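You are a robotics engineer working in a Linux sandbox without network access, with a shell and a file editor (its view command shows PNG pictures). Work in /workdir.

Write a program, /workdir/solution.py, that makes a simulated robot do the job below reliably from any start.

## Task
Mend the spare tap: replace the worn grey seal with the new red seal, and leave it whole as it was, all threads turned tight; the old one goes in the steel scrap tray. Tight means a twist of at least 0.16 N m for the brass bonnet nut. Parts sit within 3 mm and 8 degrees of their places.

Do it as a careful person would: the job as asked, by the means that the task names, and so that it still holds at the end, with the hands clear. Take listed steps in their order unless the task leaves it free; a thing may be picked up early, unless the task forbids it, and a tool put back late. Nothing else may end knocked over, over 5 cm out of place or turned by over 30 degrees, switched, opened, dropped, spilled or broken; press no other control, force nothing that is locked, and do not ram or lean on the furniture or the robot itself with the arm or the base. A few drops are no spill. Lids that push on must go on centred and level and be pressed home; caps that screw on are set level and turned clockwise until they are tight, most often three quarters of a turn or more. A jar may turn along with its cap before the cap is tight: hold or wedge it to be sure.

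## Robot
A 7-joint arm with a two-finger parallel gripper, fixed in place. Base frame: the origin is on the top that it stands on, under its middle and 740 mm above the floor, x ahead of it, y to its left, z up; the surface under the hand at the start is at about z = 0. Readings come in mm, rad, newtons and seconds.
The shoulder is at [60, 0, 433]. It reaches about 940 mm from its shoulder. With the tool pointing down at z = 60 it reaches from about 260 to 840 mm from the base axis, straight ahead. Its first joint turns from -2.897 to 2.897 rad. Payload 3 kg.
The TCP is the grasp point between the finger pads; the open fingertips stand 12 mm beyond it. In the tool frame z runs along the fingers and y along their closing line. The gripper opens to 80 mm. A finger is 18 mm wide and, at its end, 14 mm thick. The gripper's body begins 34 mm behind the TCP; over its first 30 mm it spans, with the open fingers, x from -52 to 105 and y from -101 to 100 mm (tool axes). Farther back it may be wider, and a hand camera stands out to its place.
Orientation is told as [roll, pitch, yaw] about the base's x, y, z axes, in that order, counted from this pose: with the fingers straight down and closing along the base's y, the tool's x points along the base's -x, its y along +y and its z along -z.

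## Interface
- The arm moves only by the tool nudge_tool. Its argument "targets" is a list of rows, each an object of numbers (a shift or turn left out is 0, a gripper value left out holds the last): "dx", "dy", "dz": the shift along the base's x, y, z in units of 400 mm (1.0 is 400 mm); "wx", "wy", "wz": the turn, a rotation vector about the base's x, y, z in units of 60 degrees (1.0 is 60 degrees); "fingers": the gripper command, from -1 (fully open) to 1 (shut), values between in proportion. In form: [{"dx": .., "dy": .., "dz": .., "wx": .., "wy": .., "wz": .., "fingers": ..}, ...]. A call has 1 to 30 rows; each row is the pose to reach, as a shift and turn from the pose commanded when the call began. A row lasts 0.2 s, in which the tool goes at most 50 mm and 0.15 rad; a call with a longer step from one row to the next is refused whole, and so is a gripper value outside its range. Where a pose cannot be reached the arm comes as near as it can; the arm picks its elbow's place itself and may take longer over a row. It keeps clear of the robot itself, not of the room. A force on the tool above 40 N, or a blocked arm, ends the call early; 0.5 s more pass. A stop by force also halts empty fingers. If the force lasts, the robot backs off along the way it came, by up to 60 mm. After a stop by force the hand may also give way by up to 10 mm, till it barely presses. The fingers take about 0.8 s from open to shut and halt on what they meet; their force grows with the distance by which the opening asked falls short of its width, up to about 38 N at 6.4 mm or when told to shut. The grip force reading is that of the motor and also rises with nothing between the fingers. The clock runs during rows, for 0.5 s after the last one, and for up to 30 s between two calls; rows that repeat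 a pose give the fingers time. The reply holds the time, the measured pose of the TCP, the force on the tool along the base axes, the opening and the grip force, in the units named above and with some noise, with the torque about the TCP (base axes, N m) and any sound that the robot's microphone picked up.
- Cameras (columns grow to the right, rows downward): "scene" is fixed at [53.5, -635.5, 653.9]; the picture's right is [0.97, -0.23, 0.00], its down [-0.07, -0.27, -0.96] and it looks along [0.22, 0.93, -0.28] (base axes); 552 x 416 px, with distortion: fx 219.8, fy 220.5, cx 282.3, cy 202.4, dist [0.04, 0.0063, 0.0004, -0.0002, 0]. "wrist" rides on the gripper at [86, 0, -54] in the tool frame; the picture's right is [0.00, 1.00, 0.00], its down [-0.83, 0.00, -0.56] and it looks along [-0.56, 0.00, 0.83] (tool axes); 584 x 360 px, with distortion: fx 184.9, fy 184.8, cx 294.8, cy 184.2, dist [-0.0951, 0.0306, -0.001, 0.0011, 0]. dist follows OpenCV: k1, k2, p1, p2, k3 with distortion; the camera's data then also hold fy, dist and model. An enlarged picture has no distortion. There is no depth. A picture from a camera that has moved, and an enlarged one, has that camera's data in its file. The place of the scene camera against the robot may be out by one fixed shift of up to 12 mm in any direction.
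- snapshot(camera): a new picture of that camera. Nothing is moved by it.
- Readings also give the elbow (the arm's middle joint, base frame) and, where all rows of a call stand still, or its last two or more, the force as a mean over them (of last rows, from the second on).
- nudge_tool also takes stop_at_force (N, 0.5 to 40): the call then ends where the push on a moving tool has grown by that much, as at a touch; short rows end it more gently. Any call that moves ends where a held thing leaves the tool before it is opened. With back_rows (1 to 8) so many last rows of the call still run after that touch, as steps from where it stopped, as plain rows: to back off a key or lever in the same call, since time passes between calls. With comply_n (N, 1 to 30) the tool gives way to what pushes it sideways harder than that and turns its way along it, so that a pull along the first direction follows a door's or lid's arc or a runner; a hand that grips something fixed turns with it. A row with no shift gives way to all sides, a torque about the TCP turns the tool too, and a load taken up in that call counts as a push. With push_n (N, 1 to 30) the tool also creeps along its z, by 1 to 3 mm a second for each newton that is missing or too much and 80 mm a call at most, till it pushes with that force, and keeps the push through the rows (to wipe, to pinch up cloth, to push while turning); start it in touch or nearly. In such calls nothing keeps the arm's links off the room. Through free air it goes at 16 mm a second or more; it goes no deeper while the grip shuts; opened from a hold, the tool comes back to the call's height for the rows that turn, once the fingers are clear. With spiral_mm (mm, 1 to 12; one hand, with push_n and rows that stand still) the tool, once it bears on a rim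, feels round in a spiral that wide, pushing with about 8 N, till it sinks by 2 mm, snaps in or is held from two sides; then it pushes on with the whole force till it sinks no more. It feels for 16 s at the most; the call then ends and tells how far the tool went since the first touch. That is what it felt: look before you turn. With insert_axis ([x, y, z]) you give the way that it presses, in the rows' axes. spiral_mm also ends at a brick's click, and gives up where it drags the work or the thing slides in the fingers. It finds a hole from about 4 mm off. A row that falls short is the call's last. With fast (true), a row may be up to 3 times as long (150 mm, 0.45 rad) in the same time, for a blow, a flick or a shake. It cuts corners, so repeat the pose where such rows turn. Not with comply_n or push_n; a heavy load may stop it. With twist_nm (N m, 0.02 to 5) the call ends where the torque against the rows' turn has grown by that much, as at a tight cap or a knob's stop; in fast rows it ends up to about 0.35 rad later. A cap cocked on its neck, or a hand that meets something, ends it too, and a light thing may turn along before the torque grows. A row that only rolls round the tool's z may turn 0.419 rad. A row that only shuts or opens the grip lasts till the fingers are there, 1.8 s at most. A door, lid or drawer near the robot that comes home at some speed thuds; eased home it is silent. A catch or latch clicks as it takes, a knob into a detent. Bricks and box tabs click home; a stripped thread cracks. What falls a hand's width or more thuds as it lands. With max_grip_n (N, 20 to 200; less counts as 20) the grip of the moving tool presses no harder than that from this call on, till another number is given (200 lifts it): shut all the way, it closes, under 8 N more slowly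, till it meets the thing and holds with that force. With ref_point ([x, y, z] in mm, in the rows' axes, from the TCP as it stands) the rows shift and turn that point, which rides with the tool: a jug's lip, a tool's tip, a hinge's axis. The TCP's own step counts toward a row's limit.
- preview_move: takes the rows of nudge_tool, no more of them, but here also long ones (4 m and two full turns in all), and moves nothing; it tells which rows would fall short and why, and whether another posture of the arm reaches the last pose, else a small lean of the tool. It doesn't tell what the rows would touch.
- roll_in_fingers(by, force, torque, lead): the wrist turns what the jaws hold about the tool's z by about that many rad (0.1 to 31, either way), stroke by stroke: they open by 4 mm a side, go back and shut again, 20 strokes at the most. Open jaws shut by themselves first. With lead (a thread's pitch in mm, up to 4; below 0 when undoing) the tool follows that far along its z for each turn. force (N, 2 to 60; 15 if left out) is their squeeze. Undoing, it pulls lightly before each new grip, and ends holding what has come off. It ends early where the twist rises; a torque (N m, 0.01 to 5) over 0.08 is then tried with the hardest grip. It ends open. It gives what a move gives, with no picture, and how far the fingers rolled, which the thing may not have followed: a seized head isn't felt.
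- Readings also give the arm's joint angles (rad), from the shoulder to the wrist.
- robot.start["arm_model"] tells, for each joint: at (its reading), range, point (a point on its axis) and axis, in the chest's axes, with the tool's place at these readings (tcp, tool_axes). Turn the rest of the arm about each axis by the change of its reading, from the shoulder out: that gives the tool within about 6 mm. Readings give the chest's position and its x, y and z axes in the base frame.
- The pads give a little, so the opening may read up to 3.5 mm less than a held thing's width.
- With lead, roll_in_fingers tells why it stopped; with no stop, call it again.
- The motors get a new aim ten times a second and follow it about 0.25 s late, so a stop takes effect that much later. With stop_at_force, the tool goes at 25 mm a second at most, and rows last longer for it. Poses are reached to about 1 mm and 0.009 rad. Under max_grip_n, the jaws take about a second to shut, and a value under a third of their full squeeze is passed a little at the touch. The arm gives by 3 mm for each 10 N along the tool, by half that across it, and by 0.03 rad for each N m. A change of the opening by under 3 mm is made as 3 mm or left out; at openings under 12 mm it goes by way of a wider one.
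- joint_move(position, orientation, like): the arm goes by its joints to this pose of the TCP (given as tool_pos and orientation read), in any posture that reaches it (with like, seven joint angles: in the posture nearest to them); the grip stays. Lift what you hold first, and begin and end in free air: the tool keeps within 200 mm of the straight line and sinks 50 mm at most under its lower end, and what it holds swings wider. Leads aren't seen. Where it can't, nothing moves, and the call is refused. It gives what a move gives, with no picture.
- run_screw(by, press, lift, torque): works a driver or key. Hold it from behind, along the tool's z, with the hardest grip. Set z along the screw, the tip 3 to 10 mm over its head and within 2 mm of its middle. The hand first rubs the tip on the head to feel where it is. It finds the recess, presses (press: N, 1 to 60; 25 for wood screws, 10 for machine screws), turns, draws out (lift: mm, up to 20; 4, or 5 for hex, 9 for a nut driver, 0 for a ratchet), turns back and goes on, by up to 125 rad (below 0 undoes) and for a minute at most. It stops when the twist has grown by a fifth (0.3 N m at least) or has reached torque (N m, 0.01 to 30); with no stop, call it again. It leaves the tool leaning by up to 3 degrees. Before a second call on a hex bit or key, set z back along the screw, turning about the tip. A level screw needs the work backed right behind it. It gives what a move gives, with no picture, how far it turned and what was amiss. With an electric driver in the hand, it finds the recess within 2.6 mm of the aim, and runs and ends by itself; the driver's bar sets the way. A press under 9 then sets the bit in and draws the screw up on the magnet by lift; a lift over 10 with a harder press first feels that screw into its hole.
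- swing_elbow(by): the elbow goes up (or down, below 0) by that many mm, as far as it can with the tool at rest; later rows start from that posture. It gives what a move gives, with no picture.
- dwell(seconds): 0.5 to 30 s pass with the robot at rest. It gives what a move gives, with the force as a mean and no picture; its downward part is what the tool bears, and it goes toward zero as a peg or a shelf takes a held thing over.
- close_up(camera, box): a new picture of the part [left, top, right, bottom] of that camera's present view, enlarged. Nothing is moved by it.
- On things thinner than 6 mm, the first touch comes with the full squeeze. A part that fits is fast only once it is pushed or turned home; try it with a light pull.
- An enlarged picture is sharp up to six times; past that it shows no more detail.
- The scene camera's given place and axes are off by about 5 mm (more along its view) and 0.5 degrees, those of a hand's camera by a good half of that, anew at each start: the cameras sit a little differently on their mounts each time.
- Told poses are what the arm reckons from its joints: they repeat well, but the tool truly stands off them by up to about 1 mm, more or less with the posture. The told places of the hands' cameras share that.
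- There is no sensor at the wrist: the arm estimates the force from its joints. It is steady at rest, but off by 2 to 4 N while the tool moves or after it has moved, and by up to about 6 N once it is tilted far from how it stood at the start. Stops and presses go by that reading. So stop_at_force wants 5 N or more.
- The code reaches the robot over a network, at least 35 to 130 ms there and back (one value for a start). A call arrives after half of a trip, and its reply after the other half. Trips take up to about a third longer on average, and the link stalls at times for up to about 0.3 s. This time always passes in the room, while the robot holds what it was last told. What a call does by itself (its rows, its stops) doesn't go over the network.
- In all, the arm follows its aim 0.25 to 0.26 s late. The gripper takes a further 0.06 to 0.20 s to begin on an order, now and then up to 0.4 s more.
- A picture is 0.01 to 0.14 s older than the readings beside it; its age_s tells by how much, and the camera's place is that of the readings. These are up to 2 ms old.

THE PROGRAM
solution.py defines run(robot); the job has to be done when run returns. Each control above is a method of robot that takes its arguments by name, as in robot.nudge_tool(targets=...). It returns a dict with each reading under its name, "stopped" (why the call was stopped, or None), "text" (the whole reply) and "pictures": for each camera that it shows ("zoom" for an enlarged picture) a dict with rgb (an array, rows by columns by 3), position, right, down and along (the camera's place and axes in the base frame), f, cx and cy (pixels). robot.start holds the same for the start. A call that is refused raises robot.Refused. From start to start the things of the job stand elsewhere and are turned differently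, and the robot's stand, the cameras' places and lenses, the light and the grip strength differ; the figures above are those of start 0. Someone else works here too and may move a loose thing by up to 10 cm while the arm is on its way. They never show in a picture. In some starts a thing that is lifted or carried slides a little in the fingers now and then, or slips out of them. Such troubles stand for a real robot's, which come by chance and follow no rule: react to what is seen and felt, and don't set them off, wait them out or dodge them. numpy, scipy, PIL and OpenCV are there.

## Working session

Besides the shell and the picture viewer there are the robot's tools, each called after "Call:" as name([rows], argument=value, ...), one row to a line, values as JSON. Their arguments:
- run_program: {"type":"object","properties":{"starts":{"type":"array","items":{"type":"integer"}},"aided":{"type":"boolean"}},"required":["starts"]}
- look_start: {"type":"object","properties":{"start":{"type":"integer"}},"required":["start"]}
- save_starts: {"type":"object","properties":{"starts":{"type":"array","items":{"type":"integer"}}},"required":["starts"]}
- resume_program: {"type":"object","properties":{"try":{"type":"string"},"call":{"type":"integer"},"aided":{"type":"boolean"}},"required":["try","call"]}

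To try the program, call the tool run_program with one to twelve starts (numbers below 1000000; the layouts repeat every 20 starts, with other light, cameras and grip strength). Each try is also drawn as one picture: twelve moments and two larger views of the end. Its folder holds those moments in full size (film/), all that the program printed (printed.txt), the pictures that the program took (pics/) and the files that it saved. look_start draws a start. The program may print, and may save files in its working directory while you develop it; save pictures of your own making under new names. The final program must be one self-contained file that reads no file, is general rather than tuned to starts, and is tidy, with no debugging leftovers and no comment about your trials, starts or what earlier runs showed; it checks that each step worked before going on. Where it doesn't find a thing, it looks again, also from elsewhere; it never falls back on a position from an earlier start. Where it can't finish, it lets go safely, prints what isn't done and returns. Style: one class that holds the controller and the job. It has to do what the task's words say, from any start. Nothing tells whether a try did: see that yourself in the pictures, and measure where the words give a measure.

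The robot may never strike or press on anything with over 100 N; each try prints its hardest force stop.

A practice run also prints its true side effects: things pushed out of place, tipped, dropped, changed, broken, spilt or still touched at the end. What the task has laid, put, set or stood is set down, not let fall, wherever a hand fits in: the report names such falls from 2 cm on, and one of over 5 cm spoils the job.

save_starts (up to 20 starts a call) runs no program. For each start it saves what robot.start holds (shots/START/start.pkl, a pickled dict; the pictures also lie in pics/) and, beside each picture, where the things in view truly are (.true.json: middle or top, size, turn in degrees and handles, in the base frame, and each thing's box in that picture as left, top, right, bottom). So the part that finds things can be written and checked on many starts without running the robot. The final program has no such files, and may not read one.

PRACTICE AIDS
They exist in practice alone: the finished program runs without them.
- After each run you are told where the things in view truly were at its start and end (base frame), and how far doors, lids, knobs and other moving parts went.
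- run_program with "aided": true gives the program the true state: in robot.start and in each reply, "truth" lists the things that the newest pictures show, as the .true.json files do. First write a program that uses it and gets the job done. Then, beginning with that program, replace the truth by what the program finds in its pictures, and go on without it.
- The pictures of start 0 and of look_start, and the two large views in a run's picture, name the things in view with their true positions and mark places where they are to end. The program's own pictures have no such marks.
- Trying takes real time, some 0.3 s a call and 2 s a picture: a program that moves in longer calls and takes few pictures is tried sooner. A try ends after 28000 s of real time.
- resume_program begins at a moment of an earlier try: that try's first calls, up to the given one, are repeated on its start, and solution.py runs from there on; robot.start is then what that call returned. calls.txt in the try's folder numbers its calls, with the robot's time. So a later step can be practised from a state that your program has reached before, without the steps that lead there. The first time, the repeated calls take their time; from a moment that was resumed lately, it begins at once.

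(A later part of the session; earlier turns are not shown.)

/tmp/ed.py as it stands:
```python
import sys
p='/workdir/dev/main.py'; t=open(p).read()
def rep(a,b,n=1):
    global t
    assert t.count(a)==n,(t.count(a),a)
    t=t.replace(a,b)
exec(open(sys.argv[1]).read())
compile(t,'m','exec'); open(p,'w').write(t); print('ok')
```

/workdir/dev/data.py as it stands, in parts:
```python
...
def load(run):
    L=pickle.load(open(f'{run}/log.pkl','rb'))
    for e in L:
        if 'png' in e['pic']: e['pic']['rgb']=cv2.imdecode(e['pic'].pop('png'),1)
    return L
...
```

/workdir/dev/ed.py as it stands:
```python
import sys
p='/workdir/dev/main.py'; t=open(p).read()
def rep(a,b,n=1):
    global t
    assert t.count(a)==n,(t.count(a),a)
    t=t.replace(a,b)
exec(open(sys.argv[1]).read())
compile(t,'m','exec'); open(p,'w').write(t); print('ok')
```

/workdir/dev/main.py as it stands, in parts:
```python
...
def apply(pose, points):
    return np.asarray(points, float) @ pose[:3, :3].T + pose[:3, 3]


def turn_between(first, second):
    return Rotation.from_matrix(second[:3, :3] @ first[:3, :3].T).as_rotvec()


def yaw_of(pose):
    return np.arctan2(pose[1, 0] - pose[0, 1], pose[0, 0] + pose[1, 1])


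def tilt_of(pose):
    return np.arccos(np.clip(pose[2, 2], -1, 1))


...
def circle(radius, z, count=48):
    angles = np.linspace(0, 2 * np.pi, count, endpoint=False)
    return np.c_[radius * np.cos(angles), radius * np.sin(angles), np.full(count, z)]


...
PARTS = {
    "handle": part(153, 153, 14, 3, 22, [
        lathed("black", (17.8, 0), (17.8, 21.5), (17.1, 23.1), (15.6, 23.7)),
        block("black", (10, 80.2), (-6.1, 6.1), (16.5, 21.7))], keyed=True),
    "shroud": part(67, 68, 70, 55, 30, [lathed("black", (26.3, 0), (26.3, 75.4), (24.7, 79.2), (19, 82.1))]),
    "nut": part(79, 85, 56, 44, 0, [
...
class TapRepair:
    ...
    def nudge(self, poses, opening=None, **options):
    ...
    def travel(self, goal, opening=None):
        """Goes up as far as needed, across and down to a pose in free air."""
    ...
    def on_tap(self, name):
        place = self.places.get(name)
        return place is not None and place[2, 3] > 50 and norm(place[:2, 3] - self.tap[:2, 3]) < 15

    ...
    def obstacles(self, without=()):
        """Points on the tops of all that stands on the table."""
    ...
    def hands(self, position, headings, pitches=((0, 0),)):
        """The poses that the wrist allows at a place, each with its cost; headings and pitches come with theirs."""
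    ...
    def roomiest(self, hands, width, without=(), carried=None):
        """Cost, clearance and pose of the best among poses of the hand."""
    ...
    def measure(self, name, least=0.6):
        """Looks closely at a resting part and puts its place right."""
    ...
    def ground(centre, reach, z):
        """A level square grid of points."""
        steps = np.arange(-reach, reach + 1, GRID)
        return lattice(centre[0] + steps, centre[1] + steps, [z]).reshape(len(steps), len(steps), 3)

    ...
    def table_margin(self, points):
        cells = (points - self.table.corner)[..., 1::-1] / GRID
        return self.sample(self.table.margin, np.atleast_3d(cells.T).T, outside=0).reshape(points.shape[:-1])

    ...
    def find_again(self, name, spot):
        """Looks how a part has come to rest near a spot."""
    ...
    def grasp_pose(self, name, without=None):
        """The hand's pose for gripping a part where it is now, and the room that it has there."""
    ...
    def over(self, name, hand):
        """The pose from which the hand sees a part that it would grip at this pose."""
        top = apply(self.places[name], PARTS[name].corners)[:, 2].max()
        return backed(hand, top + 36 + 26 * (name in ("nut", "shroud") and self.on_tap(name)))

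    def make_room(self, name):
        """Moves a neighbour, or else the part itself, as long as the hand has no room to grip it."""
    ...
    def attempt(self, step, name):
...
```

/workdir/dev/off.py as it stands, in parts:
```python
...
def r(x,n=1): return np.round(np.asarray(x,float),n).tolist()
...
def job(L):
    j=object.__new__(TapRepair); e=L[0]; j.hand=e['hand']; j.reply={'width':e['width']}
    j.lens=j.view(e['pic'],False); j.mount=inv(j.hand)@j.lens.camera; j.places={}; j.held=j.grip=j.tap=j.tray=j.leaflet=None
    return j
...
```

```bash
cd /workdir; cat dev/debug.py; echo ------; cat dev/xr.py; echo -----; cat dev/xd.py; echo ----; cat dev/xt.py; echo; awk -F'[# ]' '/^#/{n=$2} n>=62 && n<=100' runs/056_start174/trace.txt | cut -c1-210
```

```text
# ============================ development harness ============================
import sys, io, pickle, traceback, time as _time
TN = {"handle": "black tap handle", "shroud": "black shroud", "nut": "brass bonnet nut", "cartridge": "blue tap cartridge", "old seal": "worn grey seal", "new seal": "new red seal"}
def _r(x, n=1): return np.round(np.asarray(x, float), n).tolist()
class Logged(TapRepair):
    def __init__(s, robot):
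        s.matches = []; s.truth = {}; s.log = []; s.now = None; s.events = []; s.calls = 0; s.states = {}
        class Spy:
            def __getattr__(_, k):
                if k == 'start' and STATE: return {**robot.start, 'pictures': first['pictures']}
                f = getattr(robot, k)
                if k in ('start', 'Refused'): return f
                def g(**a):
                    s.states[s.calls] = pickle.dumps(s.state()); s.calls += 1
                    r = f(**a); s.note(r); return r
                return g
        first = robot.snapshot(camera='wrist') if STATE else robot.start
        s.note(first)
        super().__init__(Spy())
        if STATE: vars(s).update({k: v for k, v in pickle.loads(STATE).items() if v is not None})
    def state(s):
        return {k: (dict((a, b.copy()) for a, b in v.items()) if k == 'places' else v) for k, v in vars(s).items() if k not in ('robot', 'log', 'now', 'events', 'calls', 'states', 'reply', 'hand', 'lens', 'truth', 'stopped', 'cur', 'matches')}
    def stack(s):
        f = sys._getframe(2); o = []
        while f:
            n = f.f_code.co_name
            if n not in ('run', 'attempt', 'moved', 'nudge', 'read', '<genexpr>', '<module>', 'view', 'close_up', 'close_up_of', '<listcomp>', '<lambda>') and hasattr(TapRepair, n) and (not o or o[-1] != n): o.append(n)
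            f = f.f_back
        return '/'.join(o[::-1])
    def note(s, reply):
        if reply.get('truth') is not None and reply.get('pictures'):
            s.now = reply['truth']
            for t in reply['truth']: s.truth[t['name']] = t
        return reply
    def moved(s, reply, goal):
        r = reply
        extra = [l.split('; the commanded')[0][:150] for l in r['text'].split('\n') if l.split(':')[0] not in ('stops so far', 'time', 'tool_pos', 'orientation', 'wrist_force', 'torque', 'width', 'grip_force', 'joint angles', 'elbow', 'chest position', 'chest axes', "joints allow a turn about the tool's z of", 'mean force')]
        q = r['joint angles']
        print(f"#{s.calls} {r['time']:.0f}", s.stack(), r['tool_pos'], 'F', r['wrist_force'], 'w', r['width'], r['grip_force'], 'q', _r([q[2], q[4], q[6]], 2), *extra)
        super().moved(reply, goal)
    def view(s, picture, on_wrist=True):
        v = super().view(picture, on_wrist)
        q = {k: x for k, x in picture.items() if k != 'rgb'}; q['png'] = cv2.imencode('.png', picture['rgb'])[1]
        s.log.append(dict(tag=s.stack(), name=getattr(s, 'cur', None), pic=q, hand=s.hand.copy(), width=s.reply['width'], truth=s.now, q=s.reply['joint angles'], wrist=on_wrist,
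                          call=s.calls, state=pickle.loads(pickle.dumps(s.state()))))
        return v
    def true_pose(s, name, fresh=False):
        t = next((t for t in s.now or [] if t['name'] == TN[name]), None) if fresh else s.truth.get(TN[name])
        if t is None: return None, None
        yaw = np.radians(t['yaw'] + 90); c = np.array(t['centre'], float) - frame(yaw=yaw)[:3, :3] @ [{'handle': 31, 'cartridge': -2.3}.get(name, 0), 0, PARTS[name].height / 2]
        if name == 'handle' and t['tilt'] < 20: c[2] += 31 * np.sin(np.radians(t['tilt'])); c[:2] -= 12 * np.sin(np.radians(t['tilt'])) * np.array([np.cos(yaw), np.sin(yaw)])
        return frame(c, yaw), t
    def report(s, what, name, pose, match):
        T, t = s.true_pose(name, True); D = inv(s.hand) @ pose
        m = f"   {what} {name} match {match:.2f} at {_r(pose[:3, 3])} rel {_r(D[:3, 3])} rot {_r(np.degrees(Rotation.from_matrix(D[:3, :3]).as_euler('ZYX')[:2]))}"
        if T is not None: m += f" | err {_r(D[:3, 3] - (inv(s.hand) @ T)[:3, 3])} yaw {np.degrees(wrap(yaw_of(pose) - yaw_of(T))):.1f} truetilt {t['tilt']}"
        print(m); s.log[-1].setdefault('fits', []).append((name, pose, match))
    def fit(s, view, name, pose, freedom, *a, **k):
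        p, m = super().fit(view, name, pose, freedom, *a, **k)
        s.matches.append(m)
        if not a and not k and len(freedom) < 6: s.report('fit', name, p, m)
        return p, m
    def calibrate(s, sightings):
        super().calibrate(sightings); T, t = s.true_pose('shroud')
        print('   cal', _r(s.mount[:3, 3], 1), 'tap', _r(s.tap[:2, 3]), round(np.degrees(yaw_of(s.tap)), 1), len(sightings), *([] if T is None else ['err', _r((inv(T) @ s.tap)[:2, 3]), round(np.degrees(wrap(yaw_of(s.tap) - yaw_of(T))), 1)]))
    def attempt(s, step, name):
        s.cur = name; print('=====', step.__name__, name)
        def spy(f):
            def g(n):
                try: return f(n)
                except LookupError as e:
                    print('EVENT', f"#{s.calls} {s.reply['time']:.0f}s", repr(e)[:60].replace('LookupError', ''), 'hand', _r(s.hand[:3, 3], 0), 'w', s.reply['width'], '<-', '/'.join(x.name for x in traceback.extract_tb(e.__traceback__)[1:] if x.name not in ('moved', 'nudge'))); raise
            return g
        return super().attempt(spy(step), name)
    def survey(s):
        super().survey(); T = s.truth; o = ''
        if 'scrap' in T and 'new red seal' in T: o = f"tray err {_r(s.tray[:2, 3] - T['scrap']['top'][:2], 0)} seal err {_r(s.places['new seal'][:2, 3] - T['new red seal']['centre'][:2], 0)}"
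        print('   survey tray', _r(s.tray[:2, 3], 0), 'seal', _r(s.places['new seal'][:2, 3], 0), 'leaflet', None if s.leaflet is None else _r(s.leaflet[:2, 3], 0), o)
    def recognise(s, name, spot):
        s.matches = []; p = super().recognise(name, spot); s.amount = max(s.matches); T, t = s.true_pose(name, True)
        s.log[-1]['spot'] = spot; s.log[-1]['name'] = name
        print('EVENT recognise', name, _r(spot, 0), round(s.amount, 2), None if p is None else (_r(apply(p, [0, 0, PARTS[name].height / 2]), 0), 'yaw', round(np.degrees(yaw_of(p))) - 90, 'tilt', round(np.degrees(tilt_of(p)))), t and (t['centre'], t['yaw'], t['tilt']))
        return p
Aided = Logged
X = None
def run(robot):
    out = sys.stdout; sys.stdout = buf = io.StringIO(); t0 = _time.process_time()
    j = (X or (Aided if AIDED else Logged))(robot)
    try: j.run()
    except Exception: print('CRASH', traceback.format_exc()[-700:])
    finally:
        try: j.snapshot()
        except Exception: pass
        sys.stdout = out; text = buf.getvalue(); open('trace.txt', 'w').write(text); pickle.dump(j.log, open('log.pkl', 'wb')); j.states[j.calls] = pickle.dumps(j.state()); pickle.dump(j.states, open('states.pkl', 'wb'))
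        for l in text.split('\n'):
            if l.startswith(('EVENT', 'Stopped', 'The tap')): print(l[:260].split('Not done')[0])
        if 'CRASH' in text: print(text[text.index('CRASH'):])
        print('cpu', round(_time.process_time() - t0))
------

class X(Aided):
    def run(s):
        for step, name in STEPS:
            if step == 'recover': s.cur = name; s.recover(name)
            else: s.attempt(getattr(s, step), name)
        s.withdraw(); print('The tap: steps done')
-----

class X(Aided):
    def drop(s, name, pitch, z, roll=0):
        s.attempt(s.pick, name)
        if isinstance(pitch, tuple):
            s.travel(s.carrying_to(apply(s.tap, [*pitch, s.tap_top() + z]), s.heading_for(name)))
            s.places[name] = s.hand @ s.grip; s.held = None
            s.fingers(80); s.nudge([s.aim] * 5); return
        s.go(twisted(raised(s.aim, z) @ frame(pitch=pitch), turn=s.aim[:3, 0] * roll), step=15)
        s.places[name] = s.hand @ s.grip; s.held = None
        s.fingers(80); s.rise(60); s.go(s.upright(s.aim[:3, 3], yaw_of(s.aim)))
    def run(s):
        for name, *how in DROPS:
            try:
                s.drop(name, *how); s.cur = name; print('EVENT ---- dropped', name, f'#{s.calls}')
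                s.recover(name)
                s.attempt(lambda n: (s.fetch(n), s.park(n)), name)
                t = s.truth[TN[name]]; print('EVENT ---- done', f'#{s.calls}', _r(s.places[name][:3, 3], 0), round(np.degrees(yaw_of(s.places[name]))) - 90, 'true', t['centre'], t['yaw'], t['tilt'])
            except (RuntimeError, LookupError) as e:
                print('EVENT FAILED', f'#{s.calls}', repr(e), '/'.join(x.name for x in traceback.extract_tb(e.__traceback__)[1:])); s.withdraw(); s.places.pop(name, None)
----

class X(Aided):
    def run(s):
        def tryj(goal):
            angles = Rotation.from_matrix(goal[:3, :3]).as_euler("xyz")
            try:
                s.moved(s.robot.joint_move(position=goal[:3, 3].tolist(), orientation=angles.tolist(), like=[float(a) for a in s.posture(goal)]), goal)
                print('EVENT ok', _r(goal[:3,3],0), s.reply['joint angles'], s.stopped); return True
            except s.robot.Refused as e:
                print('EVENT refused', _r(goal[:3,3],0), str(e)[:200]); return False
        print('EVENT', s.reply['joint angles'])
        s.back_off(120)
        print('EVENT', s.reply['joint angles'])
        az, d = s.bearing(s.aim[:3,3])
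        for dd, z in ((0,120),(60,120),(0,220),(100,220),(0,350),(100,350),(200,350),(200,450)):
            if tryj(s.upright(s.at_bearing(az, d+dd, z), yaw_of(s.aim))): break

#63 88 take_off/move_aside/set_down/park/lower/slide [28.8, -335.1, 72.4] F [-1.2, 0.3, -0.6] w 53.2 33.4 q [0.03, 0.09, -0.51]
#64 90 take_off/move_aside/set_down/park/lower/slide [28.9, -335.4, 69.5] F [-0.4, 0.2, -1.6] w 53.2 32.9 q [0.03, 0.09, -0.51] stopped in row 8: the force on the tool changed by as much as was asked
#65 92 take_off/move_aside/set_down/park/release/fingers [28.9, -335.4, 69.4] F [-0.4, 0.2, -1.1] w 74.1 0.1 q [0.03, 0.09, -0.51]
   fit shroud match 1.00 at [28.8, -335.1, -0.7] rel [-0.4, 0.0, -70.1] rot [-0.5, -0.3] | err [1.0, -0.6, -0.6] yaw -0.9 truetilt 0
   fit shroud match 1.00 at [28.7, -335.2, -0.7] rel [-0.4, -0.1, -70.1] rot [7.8, -0.3] | err [1.0, -0.7, -0.6] yaw 7.3 truetilt 0
#68 93 take_off/move_aside/set_down/park/release/back_off/slide [29.4, -334.4, 117.0] F [-1.1, 1.5, -1.8] w 74.1 0.0 q [0.01, 0.1, -0.5]
   fit shroud match 1.00 at [29.0, -334.7, 0.0] rel [-0.1, -0.5, -117.0] rot [0.0, 0.1] | err [0.7, -0.3, 0.0] yaw -0.5 truetilt 0
===== take_off nut
#70 94 take_off/move_aside/pick/reach_for/travel/go/slide [28.7, -334.7, 204.3] F [-1.3, 0.5, -3.0] w 74.1 0.1 q [-0.12, -0.04, -0.41]
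#71 96 take_off/move_aside/pick/reach_for/travel/jump [84.4, -423.8, 203.5] F [-1.3, 0.8, -1.8] w 74.1 0.1 q [-0.06, 0.02, -0.29]
#72 97 take_off/move_aside/pick/reach_for/travel/jump [165.6, -501.1, 203.7] F [-1.7, 2.8, -0.4] w 74.1 0.1 q [-0.03, 0.01, -0.14]
#73 98 take_off/move_aside/pick/reach_for/travel/go/slide [165.4, -500.9, 203.6] F [-1.4, 2.4, -0.7] w 65.3 0.1 q [-0.03, 0.02, -0.14]
   fit nut match 0.89 at [165.5, -500.7, 79.2] rel [-0.1, 0.3, -124.4] rot [0.0, -0.0] | err [0.9, 0.2, 0.6] yaw -0.5 truetilt 0
#75 99 take_off/move_aside/pick/reach_for/go/slide [165.4, -500.9, 203.6] F [-1.4, 2.4, -0.7] w 65.3 0.0 q [-0.03, 0.02, -0.14]
#76 102 take_off/move_aside/pick/reach_for/slide [165.2, -500.8, 135.2] F [-0.8, 1.2, 0.2] w 65.3 0.0 q [-0.03, 0.03, -0.16]
#77 135 take_off/move_aside/pick/unscrew/roll [165.0, -501.2, 136.3] F [-1.3, -0.2, -0.6] w 67.8 0.0 q [0.46, -0.61, -2.83] fingers rolled: -6.283 strokes: 4
#78 140 take_off/move_aside/pick/unscrew/turn_back/turn_to/slide [165.1, -500.8, 136.3] F [-0.3, -0.2, -0.2] w 67.8 0.0 q [0.0, 0.01, -0.83]
#79 142 take_off/move_aside/pick/unscrew/turn_back/turn_to/slide [165.3, -500.5, 136.2] F [-0.2, 0.2, 0.0] w 67.8 0.0 q [-0.1, 0.16, -0.25]
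#80 143 take_off/move_aside/pick/unscrew/turn_back/turn_to/go/slide [165.3, -500.4, 136.0] F [-0.6, 0.6, -1.3] w 67.8 0.0 q [-0.12, 0.15, -0.24]
#81 168 take_off/move_aside/pick/unscrew/roll [165.2, -501.6, 137.8] F [-2.2, 0.9, -0.7] w 67.8 0.1 q [0.41, -0.55, -2.89] fingers rolled: -6.283 strokes: 3
#82 174 take_off/move_aside/pick/unscrew/turn_back/turn_to/slide [165.0, -501.1, 137.9] F [-0.9, 1.0, -0.1] w 67.8 0.0 q [-0.04, 0.08, -0.88]
#83 175 take_off/move_aside/pick/unscrew/turn_back/turn_to/slide [165.6, -500.5, 138.2] F [-0.7, 1.2, -0.3] w 67.8 0.0 q [-0.18, 0.25, -0.32]
#84 176 take_off/move_aside/pick/unscrew/turn_back/turn_to/go/slide [165.6, -500.4, 138.1] F [-1.3, 0.6, -0.6] w 67.8 0.0 q [-0.18, 0.24, -0.31]
#85 199 take_off/move_aside/pick/unscrew/roll [165.6, -501.1, 144.0] F [-1.7, 0.8, -4.5] w 44.7 33.1 q [0.37, -0.47, -2.94] fingers rolled: -6.283 strokes: 3 stopped: it has come off its thread and is still hel
#86 200 take_off/move_aside/pick/unscrew/close_on/fingers [165.6, -501.1, 143.9] F [-1.7, 0.7, -4.4] w 44.7 33.0 q [0.37, -0.47, -2.94]
#87 201 take_off/move_aside/pick/unscrew/rise/go/slide [165.1, -501.1, 150.8] F [-1.1, 0.0, -4.6] w 44.7 33.2 q [0.38, -0.46, -2.95]
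#88 206 take_off/move_aside/pick/unscrew/turn_back/turn_to/slide [164.9, -500.4, 150.6] F [-0.7, -0.2, -2.5] w 44.7 32.9 q [-0.07, 0.11, -0.9]
#89 208 take_off/move_aside/pick/unscrew/turn_back/turn_to/slide [165.1, -500.9, 151.0] F [-0.1, 0.4, -3.0] w 44.7 33.1 q [-0.2, 0.26, -0.33]
#90 209 take_off/move_aside/pick/unscrew/turn_back/turn_to/go/slide [165.2, -500.9, 151.4] F [-0.7, 0.1, -3.9] w 44.7 33.0 q [-0.22, 0.25, -0.31]
#91 212 take_off/move_aside/pick/lift_off/slide [164.8, -500.8, 171.1] F [-0.2, 0.4, -4.5] w 44.7 33.0 q [-0.24, 0.22, -0.29]
#92 214 take_off/move_aside/pick/lift_off/go/slide [165.0, -500.8, 234.3] F [-1.5, -0.3, -3.3] w 44.9 32.8 q [-0.3, 0.13, -0.22]
   fit nut match 0.90 at [165.8, -503.0, 178.4] rel [2.2, 0.0, -55.9] rot [-0.0, 0.2] | err [2.1, 0.1, -1.2] yaw 178.3 truetilt 1
   fit nut match 0.96 at [164.6, -501.5, 179.4] rel [0.4, -0.6, -54.9] rot [-0.0, -1.0] | err [0.3, -0.5, -0.2] yaw 178.3 truetilt 1
#94 215 take_off/move_aside/set_down/park/travel/straighten/back_off/slide [165.2, -500.6, 237.8] F [-0.9, 0.2, -4.0] w 44.9 33.0 q [-0.31, 0.13, -0.22]
#95 216 take_off/move_aside/set_down/park/travel/straighten/jump [165.4, -500.6, 237.2] F [-1.6, 0.2, -3.6] w 44.9 32.8 q [-0.04, 0.01, -0.14]
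#96 218 take_off/move_aside/set_down/park/travel/jump [167.4, -360.0, 237.5] F [-0.4, -0.9, -2.5] w 44.9 33.1 q [-0.01, -0.01, -0.34]
#97 223 take_off/move_aside/set_down/park/travel/go/slide [167.0, -360.4, 69.0] F [-0.2, -0.8, 0.0] w 44.9 33.3 q [0.01, 0.04, -0.39]
   fit nut match 0.91 at [166.9, -360.9, 14.0] rel [0.3, -0.5, -55.0] rot [-0.0, 0.2] | err [1.2, 0.1, -0.6] yaw 178.7 truetilt 0
#99 224 take_off/move_aside/set_down/park/lower/slide [166.9, -360.1, 57.2] F [-0.9, 0.5, -1.2] w 44.9 33.5 q [0.01, 0.04, -0.39]
#100 226 take_off/move_aside/set_down/park/lower/slide [166.6, -360.3, 54.1] F [-1.0, -0.6, 0.2] w 44.9 33.3 q [0.01, 0.04, -0.39] stopped in row 7: the force on the tool changed by as much as was asked
```

```bash
cd /workdir; awk -F'[# ]' '/^#/{n=$2} n>=100 && n<=112' runs/056_start174/trace.txt | cut -c1-210; echo ...; awk -F'[# ]' '/^#/{n=$2} n>=225' runs/056_start174/trace.txt | cut -c1-230 | tail -20; grep -h "clings\|twist_free" runs/05[3-6]*/trace.txt | cut -c1-150 | head -20
```

```text
#100 226 take_off/move_aside/set_down/park/lower/slide [166.6, -360.3, 54.1] F [-1.0, -0.6, 0.2] w 44.9 33.3 q [0.01, 0.04, -0.39] stopped in row 7: the force on the tool changed by as much as was asked
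#101 228 take_off/move_aside/set_down/park/release/fingers [166.7, -360.2, 54.0] F [-0.5, -0.2, 1.1] w 65.6 0.0 q [0.01, 0.04, -0.39]
#102 229 take_off/move_aside/set_down/park/release/back_off/slide [166.9, -360.4, 97.8] F [-1.5, -0.1, -2.2] w 65.8 0.1 q [0.0, 0.04, -0.38]
   fit nut match 0.00 at [166.5, -360.8, 0.0] rel [0.1, -0.8, -97.8] rot [-0.0, -0.0] | err [-0.8, 56.1, 8.3] yaw 152.7 truetilt 90
EVENT #103 229s ('the nut is not where it was') hand [167.0, -360.0, 98.0] w 65.8 <- take_off/move_aside/set_down/park/measure
Trying again: the nut is not where it was.
#104 230 recover/fingers [166.7, -360.2, 98.0] F [-1.3, -0.2, -2.0] w 65.8 0.0 q [0.0, 0.04, -0.38]
#105 231 recover/back_off/slide [166.6, -359.7, 137.8] F [-0.1, 0.2, -2.0] w 65.8 0.0 q [-0.01, 0.04, -0.38]
#106 233 recover/find_part/search_grounds/look_round/travel/go/slide [166.8, -360.3, 350.2] F [-0.8, -0.4, -1.8] w 65.8 0.0 q [-0.06, -0.03, -0.33]
#107 236 recover/find_part/search_grounds/look_round/travel/jump [166.8, -360.5, 349.7] F [-0.9, 0.9, 0.0] w 65.8 0.1 q [-0.01, -0.0, 0.79]
#109 241 recover/find_part/search_grounds/look_round/travel/jump [166.3, -360.5, 349.8] F [-1.0, 1.2, -0.6] w 65.8 0.0 q [-0.05, -0.03, -2.33]
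#111 245 recover/find_part/recognise/travel/jump [130.5, -387.9, 350.0] F [0.2, 1.5, 1.1] w 65.8 0.0 q [-0.0, 0.0, -0.12]
#112 250 recover/find_part/recognise/travel/go/slide [130.2, -387.9, 155.4] F [-1.1, -0.2, 0.6] w 65.8 0.0 q [-0.03, 0.04, -0.15]
...
#225 405 put_on/push [165.8, -501.3, 134.2] F [-1.1, 1.3, 18.4] w 26.5 33.4 q [-0.02, 0.03, -0.15]
#226 406 put_on/push [165.8, -501.3, 134.2] F [0.3, 3.9, 21.0] w 26.5 32.7 q [-0.02, 0.02, -0.15]
#227 408 put_on/push [165.8, -501.4, 134.1] F [-1.2, 5.1, 24.3] w 26.5 33.1 q [-0.02, 0.03, -0.15]
#228 409 put_on/push [165.8, -501.4, 134.1] F [-1.7, 5.2, 24.0] w 26.5 33.3 q [-0.02, 0.03, -0.15]
#229 410 put_on/push [165.8, -501.4, 134.1] F [-1.9, -0.2, 26.0] w 26.5 32.4 q [-0.02, 0.03, -0.15]
#230 412 put_on/push [166.1, -501.3, 134.1] F [-1.4, 6.2, 31.5] w 26.5 33.2 q [-0.02, 0.03, -0.15]
#231 414 put_on/ease_off [165.7, -500.8, 134.1] F [-0.2, -4.2, 7.5] w 26.5 33.3 q [-0.02, 0.03, -0.15]
#232 416 put_on/ease_off [165.5, -500.4, 134.1] F [1.1, -6.2, 2.5] w 26.5 33.0 q [-0.02, 0.03, -0.15]
#233 417 put_on/release/fingers [165.4, -500.3, 134.1] F [-1.5, -0.4, 0.3] w 49.6 0.0 q [-0.02, 0.03, -0.15]
#234 418 put_on/release/back_off/slide [164.7, -497.8, 199.6] F [0.1, 0.9, -3.2] w 49.6 0.1 q [-0.04, 0.02, -0.15]
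#235 419 put_on/travel/go/slide [165.0, -498.1, 202.1] F [-0.4, -0.3, -2.4] w 49.6 0.0 q [-0.04, 0.02, -0.14]
#236 420 put_on/travel/jump [165.2, -500.5, 202.1] F [-0.6, 1.1, -1.2] w 49.6 0.1 q [-0.04, 0.02, -0.14]
   fit cartridge match 0.98 at [165.5, -500.7, 100.9] rel [0.6, 0.4, -101.2] rot [0.3, -0.2] | err [0.8, 0.5, -0.5] yaw -0.2 truetilt 0
===== put_on nut
Stopped: there is no room for the hand at the nut. Not done: put on the nut, put on the shroud, put on the handle
#238 421 withdraw/fingers [165.5, -500.8, 202.3] F [0.1, 0.0, -1.5] w 69.5 0.0 q [-0.04, 0.02, -0.14]
#239 423 withdraw/back_off/slide [165.6, -500.8, 289.7] F [-0.7, 0.1, -1.9] w 69.5 0.1 q [-0.06, 0.01, -0.14]
EVENT #63 96s ('the shroud clings to a finger') hand [185.0, 570.0, 70.0] w 74.9 <- take_off/move_aside/set_down/park/release
Trying again: the shroud clings to a finger.
#83 130 recover/put_on/release/twist_free/fingers [290.3, 415.4, 137.7] F [-8.0, 3.6, 2.2] w 60.3 0.1 q [-0.0, -0.01, -0.06]
#84 132 recover/put_on/release/twist_free/slide [297.4, 412.0, 136.2] F [0.2, 0.0, -0.9] w 61.6 0.1 q [0.1, -0.18, -0.55]
#85 134 recover/put_on/release/twist_free/slide [293.6, 413.8, 137.6] F [0.1, 0.8, -1.1] w 61.6 0.1 q [0.01, -0.03, -0.05]
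EVENT #63 91s ('the shroud clings to a finger') hand [425.0, 444.0, 70.0] w 74.8 <- take_off/move_aside/set_down/park/release
Trying again: the shroud clings to a finger.
#86 129 recover/put_on/release/twist_free/fingers [505.1, 272.6, 137.3] F [-0.8, -0.4, 0.6] w 61.2 0.0 q [-0.02, 0.02, -0.6]
#87 131 recover/put_on/release/twist_free/slide [505.7, 271.9, 137.4] F [0.5, -0.4, 1.9] w 61.2 0.0 q [0.1, -0.14, -1.09]
#88 133 recover/put_on/release/twist_free/slide [505.4, 271.7, 137.0] F [0.6, -0.4, -0.4] w 61.2 0.0 q [0.0, 0.01, -0.59]
```

```bash
cd /workdir; cat dev/off.py | head -40; cat p; awk -F'[# ]' '/^#/{n=$2} n>=112 && n<=118' runs/056_start174/trace.txt | grep -v "^   fit" | cut -c1-230; ls runs/056_start174 runs/056_start174/film
```

```text
"""offline replay helpers"""
import sys; sys.path.insert(0,'/workdir/dev')
import importlib, main as M
from main import *
from data import load, montage
TN = {"handle": "black tap handle", "shroud": "black shroud", "nut": "brass bonnet nut", "cartridge": "blue tap cartridge", "old seal": "worn grey seal", "new seal": "new red seal"}
def r(x,n=1): return np.round(np.asarray(x,float),n).tolist()
def truth(e,name): return next((t for t in e['truth'] or [] if t['name']==TN.get(name,name)),None)
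def true_pose(e,name):
    t=truth(e,name)
    if t is None: return None
    yaw=np.radians(t['yaw']+90); pitch=np.radians(t['tilt']) if name=='handle' and t['tilt']<10 else 0
    R=frame(yaw=yaw,pitch=pitch)
    return frame(np.array(t['centre'],float)-R[:3,:3]@[{'handle':31,'cartridge':-2.3}.get(name,0),0,PARTS[name].height/2],yaw,pitch)
def job(L):
    j=object.__new__(TapRepair); e=L[0]; j.hand=e['hand']; j.reply={'width':e['width']}
    j.lens=j.view(e['pic'],False); j.mount=inv(j.hand)@j.lens.camera; j.places={}; j.held=j.grip=j.tap=j.tray=j.leaflet=None
    return j
def at(j,e,state=True):
    j.hand=e['hand']; j.reply={'width':e['width']}
    if state:
        for k,v in e['state'].items():
            if k!='mount': setattr(j,k,{a:b.copy() for a,b in v.items()} if k=='places' else v)
    return j.view(e['pic'],e['wrist'])
def recal(j,L):
    S=[]; 
    for e in L:
        if e['tag']=='survey' and 'dist' not in e['pic']:
            v=at(j,e); d=j.find_dots(v,np.r_[j.tap[:2,3],177.5],20)
            if d is not None: S.append((v,d))
    j.calibrate(S); return S
def overlay(j,v,pieces,pose,col=(0,255,0),im=None):
    im=v.rgb.copy() if im is None else im
    for p in pieces:
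        px=j.project(v,apply(pose,p.points)); h=cv2.convexHull((px*16).astype(np.int32))
        cv2.polylines(im,[h],True,col,1,cv2.LINE_AA,4)
    return im
import pickle
def cases(k):
    for e in pickle.load(open('/workdir/dev/c_'+k.replace(' ','_')+'.pkl','rb')):
#!/bin/bash
cd /workdir; PYTHONPATH=$PYTHONPATH:/workdir/dev exec python3 "$@"
#112 250 recover/find_part/recognise/travel/go/slide [130.2, -387.9, 155.4] F [-1.1, -0.2, 0.6] w 65.8 0.0 q [-0.03, 0.04, -0.15]
#113 251 recover/find_part/recognise/travel/go/slide [130.4, -388.6, 140.2] F [-0.1, 1.3, 1.7] w 65.8 0.0 q [-0.02, 0.04, -0.16]
EVENT recognise nut [130.0, -388.0, 15.0] 1.0 ([131.0, -389.0, 22.0], 'yaw', -142, 'tilt', 90) ([131.0, -387.0, 22.0], 129.0, 90)
===== take_off cartridge
#115 253 take_off/move_aside/pick/reach_for/travel/go/slide [130.4, -387.2, 202.6] F [-1.9, 0.3, -2.2] w 65.8 0.0 q [-0.05, 0.01, -0.13]
#116 254 take_off/move_aside/pick/reach_for/travel/jump [166.0, -501.3, 202.2] F [-1.9, 2.4, -1.0] w 65.8 0.2 q [-0.05, 0.03, -0.16]
#117 255 take_off/move_aside/pick/reach_for/travel/go/slide [165.5, -501.0, 201.9] F [-0.9, 1.4, -1.2] w 49.8 0.1 q [-0.05, 0.04, -0.16]
runs/056_start174:
calls.txt
film
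film.png
log.pkl
pics
printed.txt
solution.py
states.pkl
trace.txt

runs/056_start174/film:
00_0s.png
01_16s.png
02_34s.png
03_56s.png
04_74s.png
05_93s.png
06_142s.png
07_212s.png
08_254s.png
09_319s.png
10_375s.png
11_423s.png
```

```bash
cd /workdir; cat > dev/plan.py <<'EOF'
"""offline planning helpers: job from a saved state, top view"""
import pickle
from off import *
def state_job(run, call):
    L=pickle.load(open(f'/workdir/runs/{run}/log.pkl','rb')); j=job(L)
    S=pickle.load(open(f'/workdir/runs/{run}/states.pkl','rb'))
    vars(j).update(pickle.loads(S[call if call in S else max(S)])); return j
def top(j, hands=(), path='/workdir/pics/g.png', k=1.0, extra=()):
    c=j.tap[:2,3]; n=int(800*k); im=np.full((n,n,3),255,np.uint8)
    px=lambda p:(int((p[0]-c[0]+400)*k),int((400-p[1]+c[1])*k))
    g=j.ground(c,400,0)
    m=j.table_margin(g)
    for p in g[m<=0]: cv2.circle(im,px(p),1,(220,220,220),-1)
    for p in j.obstacles(): cv2.circle(im,px(p),1,(0,0,255) if p[2]>100 else (0,140,0) if p[2]>50 else (255,0,0),-1)
    for h in hands:
        for a,b,s,z in((-36,36,102,34),(-107,54,26,34),(-10,10,45,-12)):
            cv2.polylines(im,[np.array([px(q) for q in apply(h,[[a,-s,z],[b,-s,z],[b,s,z],[a,s,z]])])],True,(0,0,0))
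    for p in extra: cv2.circle(im,px(p),3,(255,0,255),-1)
    cv2.imwrite(path,im)
EOF
cat > /tmp/a.py <<'EOF'
from plan import *
j=state_job('056_start174',237)
print({k:r(v[:3,3],0) for k,v in j.places.items()}, r(j.tap[:3,3]), np.degrees(yaw_of(j.tap)))
h,room=j.grasp_pose('nut'); print(room, r(h[:3,3]), np.degrees(yaw_of(h)), np.degrees(tilt_of(h)))
top(j,[h])
EOF
./p /tmp/a.py
```

```text
Traceback (most recent call last):
  File "/tmp/a.py", line 2, in <module>
    j=state_job('056_start174',237)
  File "/workdir/dev/plan.py", line 5, in state_job
    L=pickle.load(open(f'/workdir/runs/{run}/log.pkl','rb')); j=job(L)
                                                                ~~~^^^
  File "/workdir/dev/off.py", line 17, in job
    j.lens=j.view(e['pic'],False); j.mount=inv(j.hand)@j.lens.camera; j.places={}; j.held=j.grip=j.tap=j.tray=j.leaflet=None
           ~~~~~~^^^^^^^^^^^^^^^^
  File "/workdir/dev/main.py", line 493, in view
    rgb=picture["rgb"], camera=self.hand @ self.mount if on_wrist else camera, hand=self.hand,
        ~~~~~~~^^^^^^^
KeyError: 'rgb'
```

View /workdir/pics/g.png

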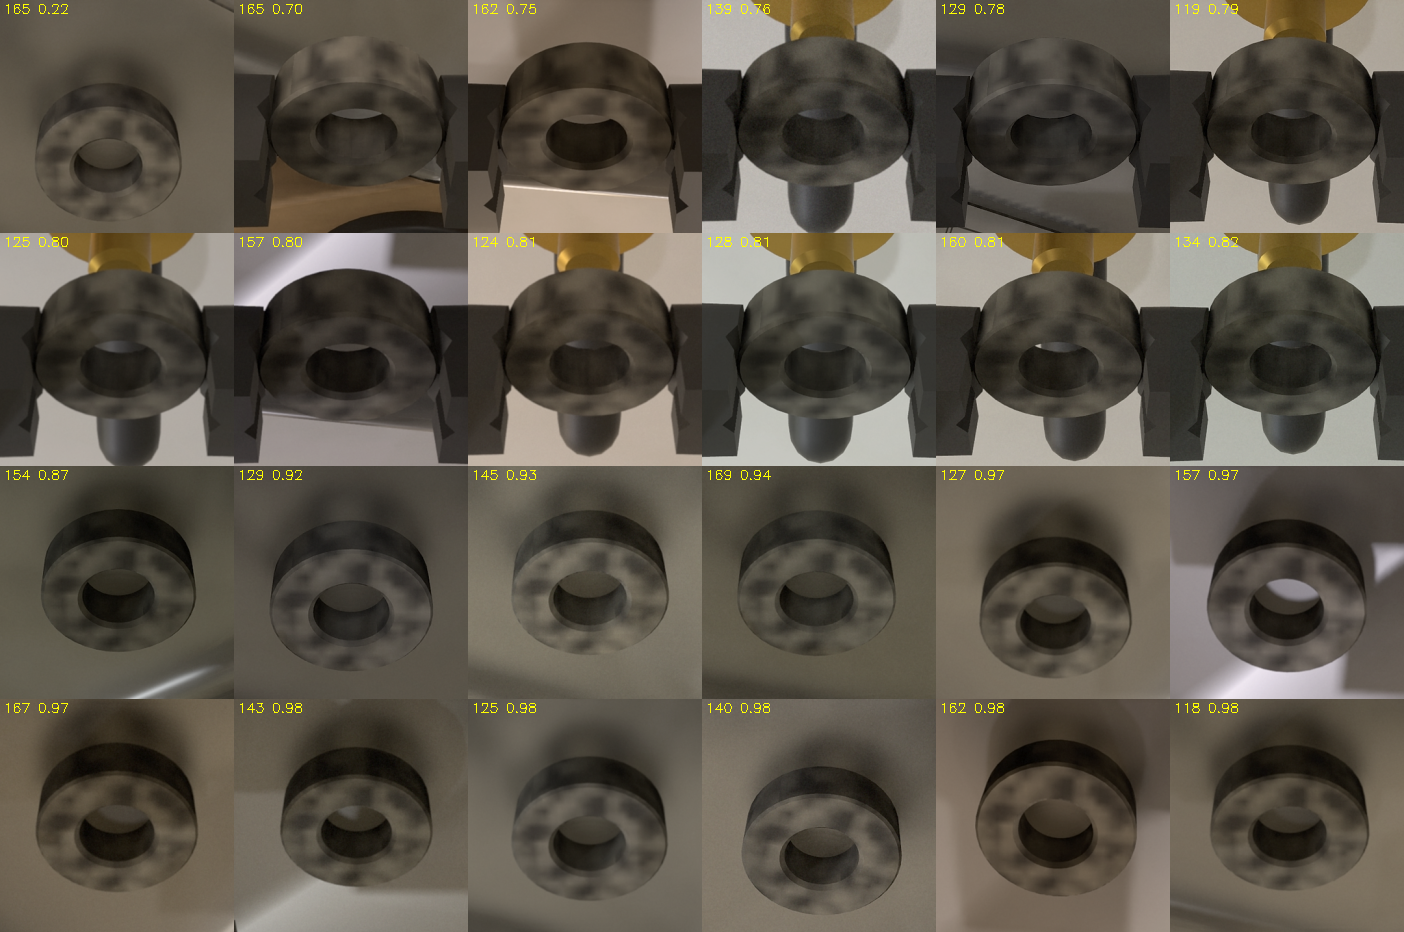

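```bash
cd /workdir; sed -n 1,20p dev/data.py; sed -i "s#L=pickle.load(open(f'/workdir/runs/{run}/log.pkl','rb')); j=job(L)#L=pickle.load(open(f'/workdir/runs/{run}/log.pkl','rb')); L[0]['pic']['rgb']=cv2.imdecode(L[0]['pic']['png'],1); j=job(L)#" dev/plan.py; ./p /tmp/a.py
```

```text
import pickle,numpy as np,cv2,glob,os
def load(run):
    L=pickle.load(open(f'{run}/log.pkl','rb'))
    for e in L:
        if 'png' in e['pic']: e['pic']['rgb']=cv2.imdecode(e['pic'].pop('png'),1)
    return L
def montage(ims,cols=3,scale=1,out='/workdir/pics/g.png',labels=None,gamma=None):
    o=[]
    for i,im in enumerate(ims):
        im=np.asarray(im)
        if im.dtype!=np.uint8: im=np.clip(im,0,255).astype(np.uint8)
        if im.ndim==2: im=np.dstack([im]*3)
        im=im[...,::-1].copy()
        if gamma: im=np.clip(255*(im/255.)**gamma,0,255).astype(np.uint8)
        if scale!=1: im=cv2.resize(im,None,fx=scale,fy=scale,interpolation=cv2.INTER_AREA if scale<1 else cv2.INTER_CUBIC)
        if labels: cv2.putText(im,str(labels[i]),(3,13),0,0.45,(0,255,255),1)
        o.append(im)
    h=max(i.shape[0] for i in o); w=max(i.shape[1] for i in o)
    o=[cv2.copyMakeBorder(i,0,h-i.shape[0],0,w-i.shape[1],0) for i in o]
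    while len(o)%cols: o.append(o[0]*0)
{'handle': [18.0, -621.0, 0.0], 'shroud': [29.0, -335.0, 0.0], 'nut': [156.0, -369.0, 22.0], 'old seal': [158.0, -239.0, 4.0], 'new seal': [165.0, -501.0, 92.0], 'cartridge': [165.0, -501.0, 101.0]} [165.5, -500.7, 0.0] -70.46397809719595
-22.114137452518037 [121.4, -396.6, 21.8] 38.05894475418503 20.05352282957884
```

View /workdir/pics/g.png

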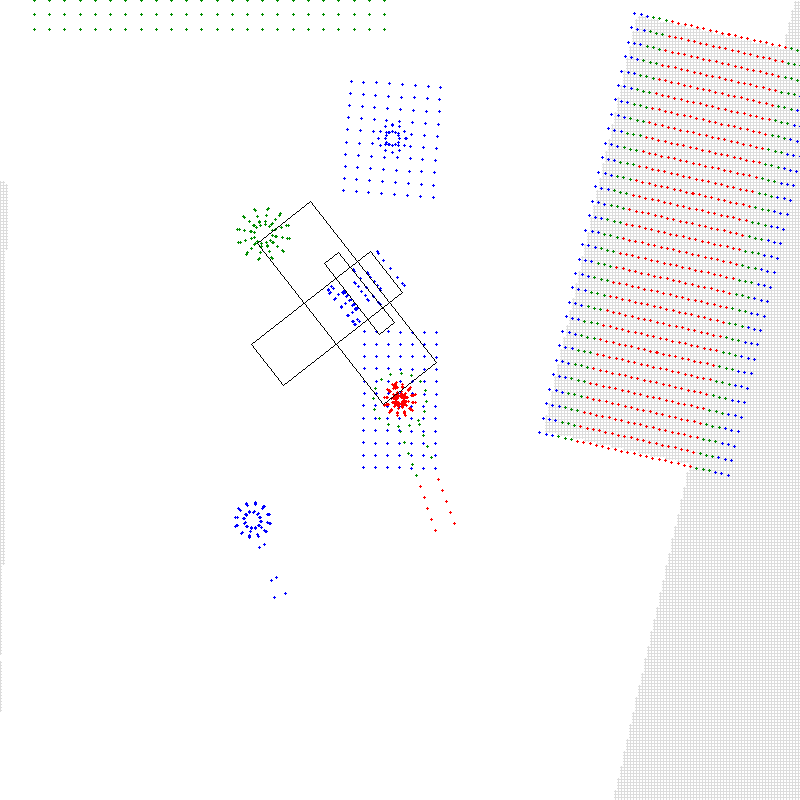

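```bash
cd /workdir; grep -n "stopped" runs/056_start178/trace.txt | grep -v "changed by as much\|come off\|torque asked" | cut -c1-260; n=$(grep "release/fingers" runs/056_start178/trace.txt | grep stopped | head -1 | sed 's/#\([0-9]*\) .*/\1/'); awk -F'[# ]' -v a=$((n-8)) -v b=$((n+4)) '/^#/{n=$2} n>=a && n<=b' runs/056_start178/trace.txt | cut -c1-230
```

```text
159:#160 338 put_on/fetch/pick/close_on/fingers [169.4, -497.8, 13.2] F [1.4, 1.7, -0.3] w 25.7 6.5 q [-0.0, -0.0, 1.07] stopped in row 1: the held thing left the tool
175:#176 360 put_on/press_seal_home/push [64.8, -500.9, 130.0] F [3.1, 0.2, -1.4] w 17.5 0.1 q [-0.0, 0.02, -0.36] stopped in row 1: the force on the tool passed its limit at 40 N (the readings are from after the stop)
232:#229 436 put_on/release/fingers [65.6, -500.0, 134.7] F [1.2, 0.7, 0.5] w 49.6 0.0 q [-0.02, 0.04, -0.37] stopped in row 1: the force on the tool passed its limit at 56 N (the readings are from after the stop)
#221 424 put_on/push [64.9, -501.0, 134.6] F [0.2, 4.1, 19.0] w 26.5 41.4 q [-0.02, 0.03, -0.36]
#222 425 put_on/push [64.9, -501.1, 134.5] F [0.3, 5.0, 20.5] w 26.5 41.2 q [-0.02, 0.04, -0.36]
#223 427 put_on/push [64.9, -501.1, 134.5] F [-1.0, 3.7, 22.0] w 26.5 41.2 q [-0.02, 0.04, -0.36]
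#224 428 put_on/push [64.9, -501.1, 134.5] F [-0.9, 4.6, 24.8] w 26.5 41.5 q [-0.02, 0.04, -0.36]
#225 430 put_on/push [64.9, -501.1, 134.5] F [0.8, 4.0, 26.6] w 26.5 41.2 q [-0.02, 0.04, -0.37]
#226 431 put_on/push [64.9, -501.0, 134.5] F [-0.3, 2.5, 28.2] w 26.5 41.1 q [-0.02, 0.04, -0.37]
#227 433 put_on/ease_off [64.9, -500.6, 134.5] F [0.0, -4.7, 7.5] w 26.5 41.1 q [-0.02, 0.04, -0.37]
#228 435 put_on/ease_off [65.1, -499.7, 134.6] F [-0.3, -4.6, 1.3] w 26.5 40.5 q [-0.03, 0.04, -0.36]
#229 436 put_on/release/fingers [65.6, -500.0, 134.7] F [1.2, 0.7, 0.5] w 49.6 0.0 q [-0.02, 0.04, -0.37] stopped in row 1: the force on the tool passed its limit at 56 N (the readings are from after the stop)
#230 438 put_on/release/back_off/slide [65.2, -498.9, 202.0] F [-0.3, 0.5, -1.4] w 30.6 0.0 q [-0.04, 0.03, -0.36]
#231 438 put_on/travel/jump [64.9, -500.7, 201.6] F [0.5, 1.1, 1.3] w 30.6 0.1 q [0.02, -0.02, -0.33]
   fit cartridge match 0.99 at [65.0, -500.5, 101.3] rel [0.2, 0.1, -100.3] rot [1.2, -0.2] | err [-0.5, 0.4, -0.1] yaw 1.2 truetilt 1
===== put_on nut
#233 440 put_on/fetch/pick/reach_for/travel/jump [-43.8, -408.4, 202.0] F [1.7, 0.0, -0.6] w 30.6 0.0 q [-0.08, 0.02, -0.61]
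```

```bash
cd /workdir; cp dev/main.py dev/main_v3.py; cat > /tmp/e.py <<'EOF'
rep('''        self.nudge([self.aim], opening)

    def lower''','''        self.nudge([self.aim], opening)
        if self.stopped:  # a stop halts the fingers too
            self.nudge([self.aim], opening)

    def lower''')
rep('''            cost += 200 * (room < 3) - min(room, 30)''','''            cost += 200 * (room < 3) + 200 * (room < 0) - min(room, 30)''')
rep('''    def grasp_pose(self, name, without=None):
        """The hand's pose for gripping a part where it is now, and the room that it has there."""''',
'''    def grasp_pose(self, name, without=None, like=None):
        """The hand's pose for gripping a part where it is now, and the room that it has there.

        without names a thing to leave out of account; like is a pose to keep to among equally good ones.
        """''')
rep('''                headings = [(back, 0), (back + np.pi, 80)]''','''                headings = [(back + about + skew, 25 * about + 250 * abs(skew))
                            for about in (0, np.pi) for skew in np.linspace(-0.44, 0.44, 5)]''')
rep('''        _, room, hand = self.roomiest(self.hands(position, headings, pitches), spec.opening, [name, without])
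        return hand, room''','''        hands = [(cost + 6 * (like is not None and norm(turn_between(like, hand)) > 0.3), hand)
                 for cost, hand in self.hands(position, headings, pitches)]
        _, room, hand = self.roomiest(hands, spec.opening, [name, without])
        return hand, room''')
rep('''        """Moves a neighbour, or else the part itself, as long as the hand has no room to grip it."""
        for _ in range(4):
            if self.grasp_pose(name)[1] > 0:
                return
            neighbours = [other for other in self.places if other not in (name, "old seal") and not self.on_tap(other)
                          and self.grasp_pose(name, other)[1] > 0 and self.grasp_pose(other)[1] > 0]
            if neighbours:
                self.attempt(self.move_aside, neighbours[0])''','''        """While the hand has no room to grip a part: looks again, then moves a neighbour or else the part itself."""
        for count in range(6):
            if self.grasp_pose(name)[1] > 0:
                return
            neighbours = [other for other in self.places if other not in (name, "old seal") and not self.on_tap(other)
                          and self.grasp_pose(name, other)[1] > 0 and self.grasp_pose(other)[1] > 0]
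            if not count:
                self.find_again(name, self.middle(name))
            elif neighbours:
                self.attempt(self.move_aside, neighbours[0])''')
rep('''        corners, middle = apply(place, spec.corners), apply(place, spec.pieces[0].points.mean(0))''',
    '''        corners, middle = apply(place, spec.corners), self.middle(name)''')
rep('''        self.find_again(name, apply(self.places[name], spec.corners.mean(0)))''','''        self.find_again(name, self.middle(name))''')
rep('''    def obstacles(self, without=()):''','''    def middle(self, name):
        return apply(self.places[name], PARTS[name].pieces[0].points.mean(0))

    def obstacles(self, without=()):''')
rep('''        spec = PARTS[name]
        for _ in range(7):
            self.make_room(name)
            hand = self.grasp_pose(name)[0]
            self.travel(self.over(name, hand), spec.opening)
            if not (name == "handle" and self.on_tap(name)):
                self.measure(name)
            seen_from, hand = hand, self.grasp_pose(name)[0]
            if norm(seen_from[:3, 3] - hand[:3, 3]) < 5 and norm(turn_between(seen_from, hand)) < 0.35:
                break''','''        spec, hand = PARTS[name], None
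        for _ in range(7):
            self.make_room(name)
            seen_from = self.grasp_pose(name, like=hand)[0]
            self.travel(self.over(name, seen_from), spec.opening)
            if not (name == "handle" and self.on_tap(name)):
                self.measure(name)
            hand, room = self.grasp_pose(name, like=seen_from)
            if room > 0 and norm(seen_from[:3, 3] - hand[:3, 3]) < 5 and norm(turn_between(seen_from, hand)) < 0.35:
                break''')
EOF
python3 dev/ed.py /tmp/e.py; cat > /tmp/a.py <<'EOF'
from plan import *
j=state_job('056_start174',237)
for w in (None,'shroud'):
    h,room=j.grasp_pose('nut',w); print(room, r(h[:3,3]), np.degrees(yaw_of(h)), np.degrees(tilt_of(h)))
EOF
./p /tmp/a.py; awk -F'[# ]' '/^#/{n=$2} n>=148 && n<=162' runs/056_start175/trace.txt | cut -c1-190
```

```text
ok
-22.114137452518037 [121.4, -396.6, 21.8] 38.05894475418503 20.05352282957884
7.5147177122428275 [121.4, -396.6, 21.8] 63.26908773994128 0.0
#148 326 scrap/release/fingers [107.2, 759.0, 18.7] F [-1.6, -0.3, 1.0] w 35.9 0.0 q [0.02, -0.03, -0.45]
#149 327 scrap/release/back_off/slide [107.2, 758.3, 51.0] F [-0.8, 0.4, 0.0] w 35.9 0.1 q [0.03, -0.04, -0.45]
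   fit old seal match 1.00 at [107.0, 760.0, 4.0] rel [1.7, -0.5, -47.0] rot [-112.7, -0.1] | err [0.1, 0.0, -0.6] yaw 67.0 truetilt 0
===== put_on new seal
#151 328 put_on/fetch/pick/reach_for/travel/go/slide [108.1, 758.7, 59.3] F [-1.8, 0.1, 0.7] w 35.9 0.0 q [0.03, -0.04, -0.45]
#152 329 put_on/fetch/pick/reach_for/travel/jump [140.6, 672.7, 59.3] F [-0.5, 1.0, 0.4] w 35.9 0.0 q [0.01, -0.01, 0.26]
#153 331 put_on/fetch/pick/reach_for/travel/jump [164.0, 584.9, 59.9] F [-1.1, 1.0, 0.2] w 35.9 0.1 q [0.0, -0.0, 0.99]
#154 332 put_on/fetch/pick/reach_for/travel/go/slide [163.9, 584.5, 44.7] F [-0.3, 0.2, 0.4] w 35.9 0.0 q [0.0, -0.01, 0.98]
   fit new seal match 1.00 at [165.6, 584.4, 0.0] rel [1.4, -0.8, -44.7] rot [-23.8, 0.1] | err [0.7, 0.2, -0.6] yaw -33.0 truetilt 0
#156 333 put_on/fetch/pick/reach_for/travel/go/slide [164.3, 584.7, 92.3] F [-0.6, 0.0, 0.3] w 35.9 0.1 q [0.0, -0.01, 0.98]
#157 338 put_on/fetch/pick/reach_for/travel/jump [165.5, 584.6, 92.8] F [0.6, 0.8, 0.4] w 35.9 0.0 q [0.0, -0.01, -2.32]
#158 340 put_on/fetch/pick/reach_for/travel/go/slide [165.6, 584.1, 44.5] F [-0.9, 0.2, 1.4] w 35.9 0.0 q [0.01, -0.02, -2.31]
   fit new seal match 1.00 at [165.0, 584.2, 0.0] rel [0.4, -0.5, -44.5] rot [147.1, -0.1] | err [-0.1, -0.2, -0.6] yaw -33.0 truetilt 0
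#160 342 put_on/fetch/pick/reach_for/travel/go/slide [165.5, 584.4, 92.7] F [-1.7, -0.4, 0.9] w 35.9 0.0 q [0.0, -0.0, -2.32]
#161 347 put_on/fetch/pick/reach_for/travel/jump [164.5, 584.1, 92.6] F [-0.4, 0.0, -0.6] w 35.9 0.1 q [-0.01, 0.01, 0.98]
#162 349 put_on/fetch/pick/reach_for/travel/go/slide [164.7, 584.2, 44.6] F [-1.9, -0.2, 0.8] w 35.9 0.1 q [-0.01, 0.0, 0.98]
   fit new seal match 1.00 at [165.5, 584.6, 0.0] rel [0.7, 0.2, -44.6] rot [-23.6, 0.3] | err [0.7, 0.4, -0.6] yaw -33.0 truetilt 0
```

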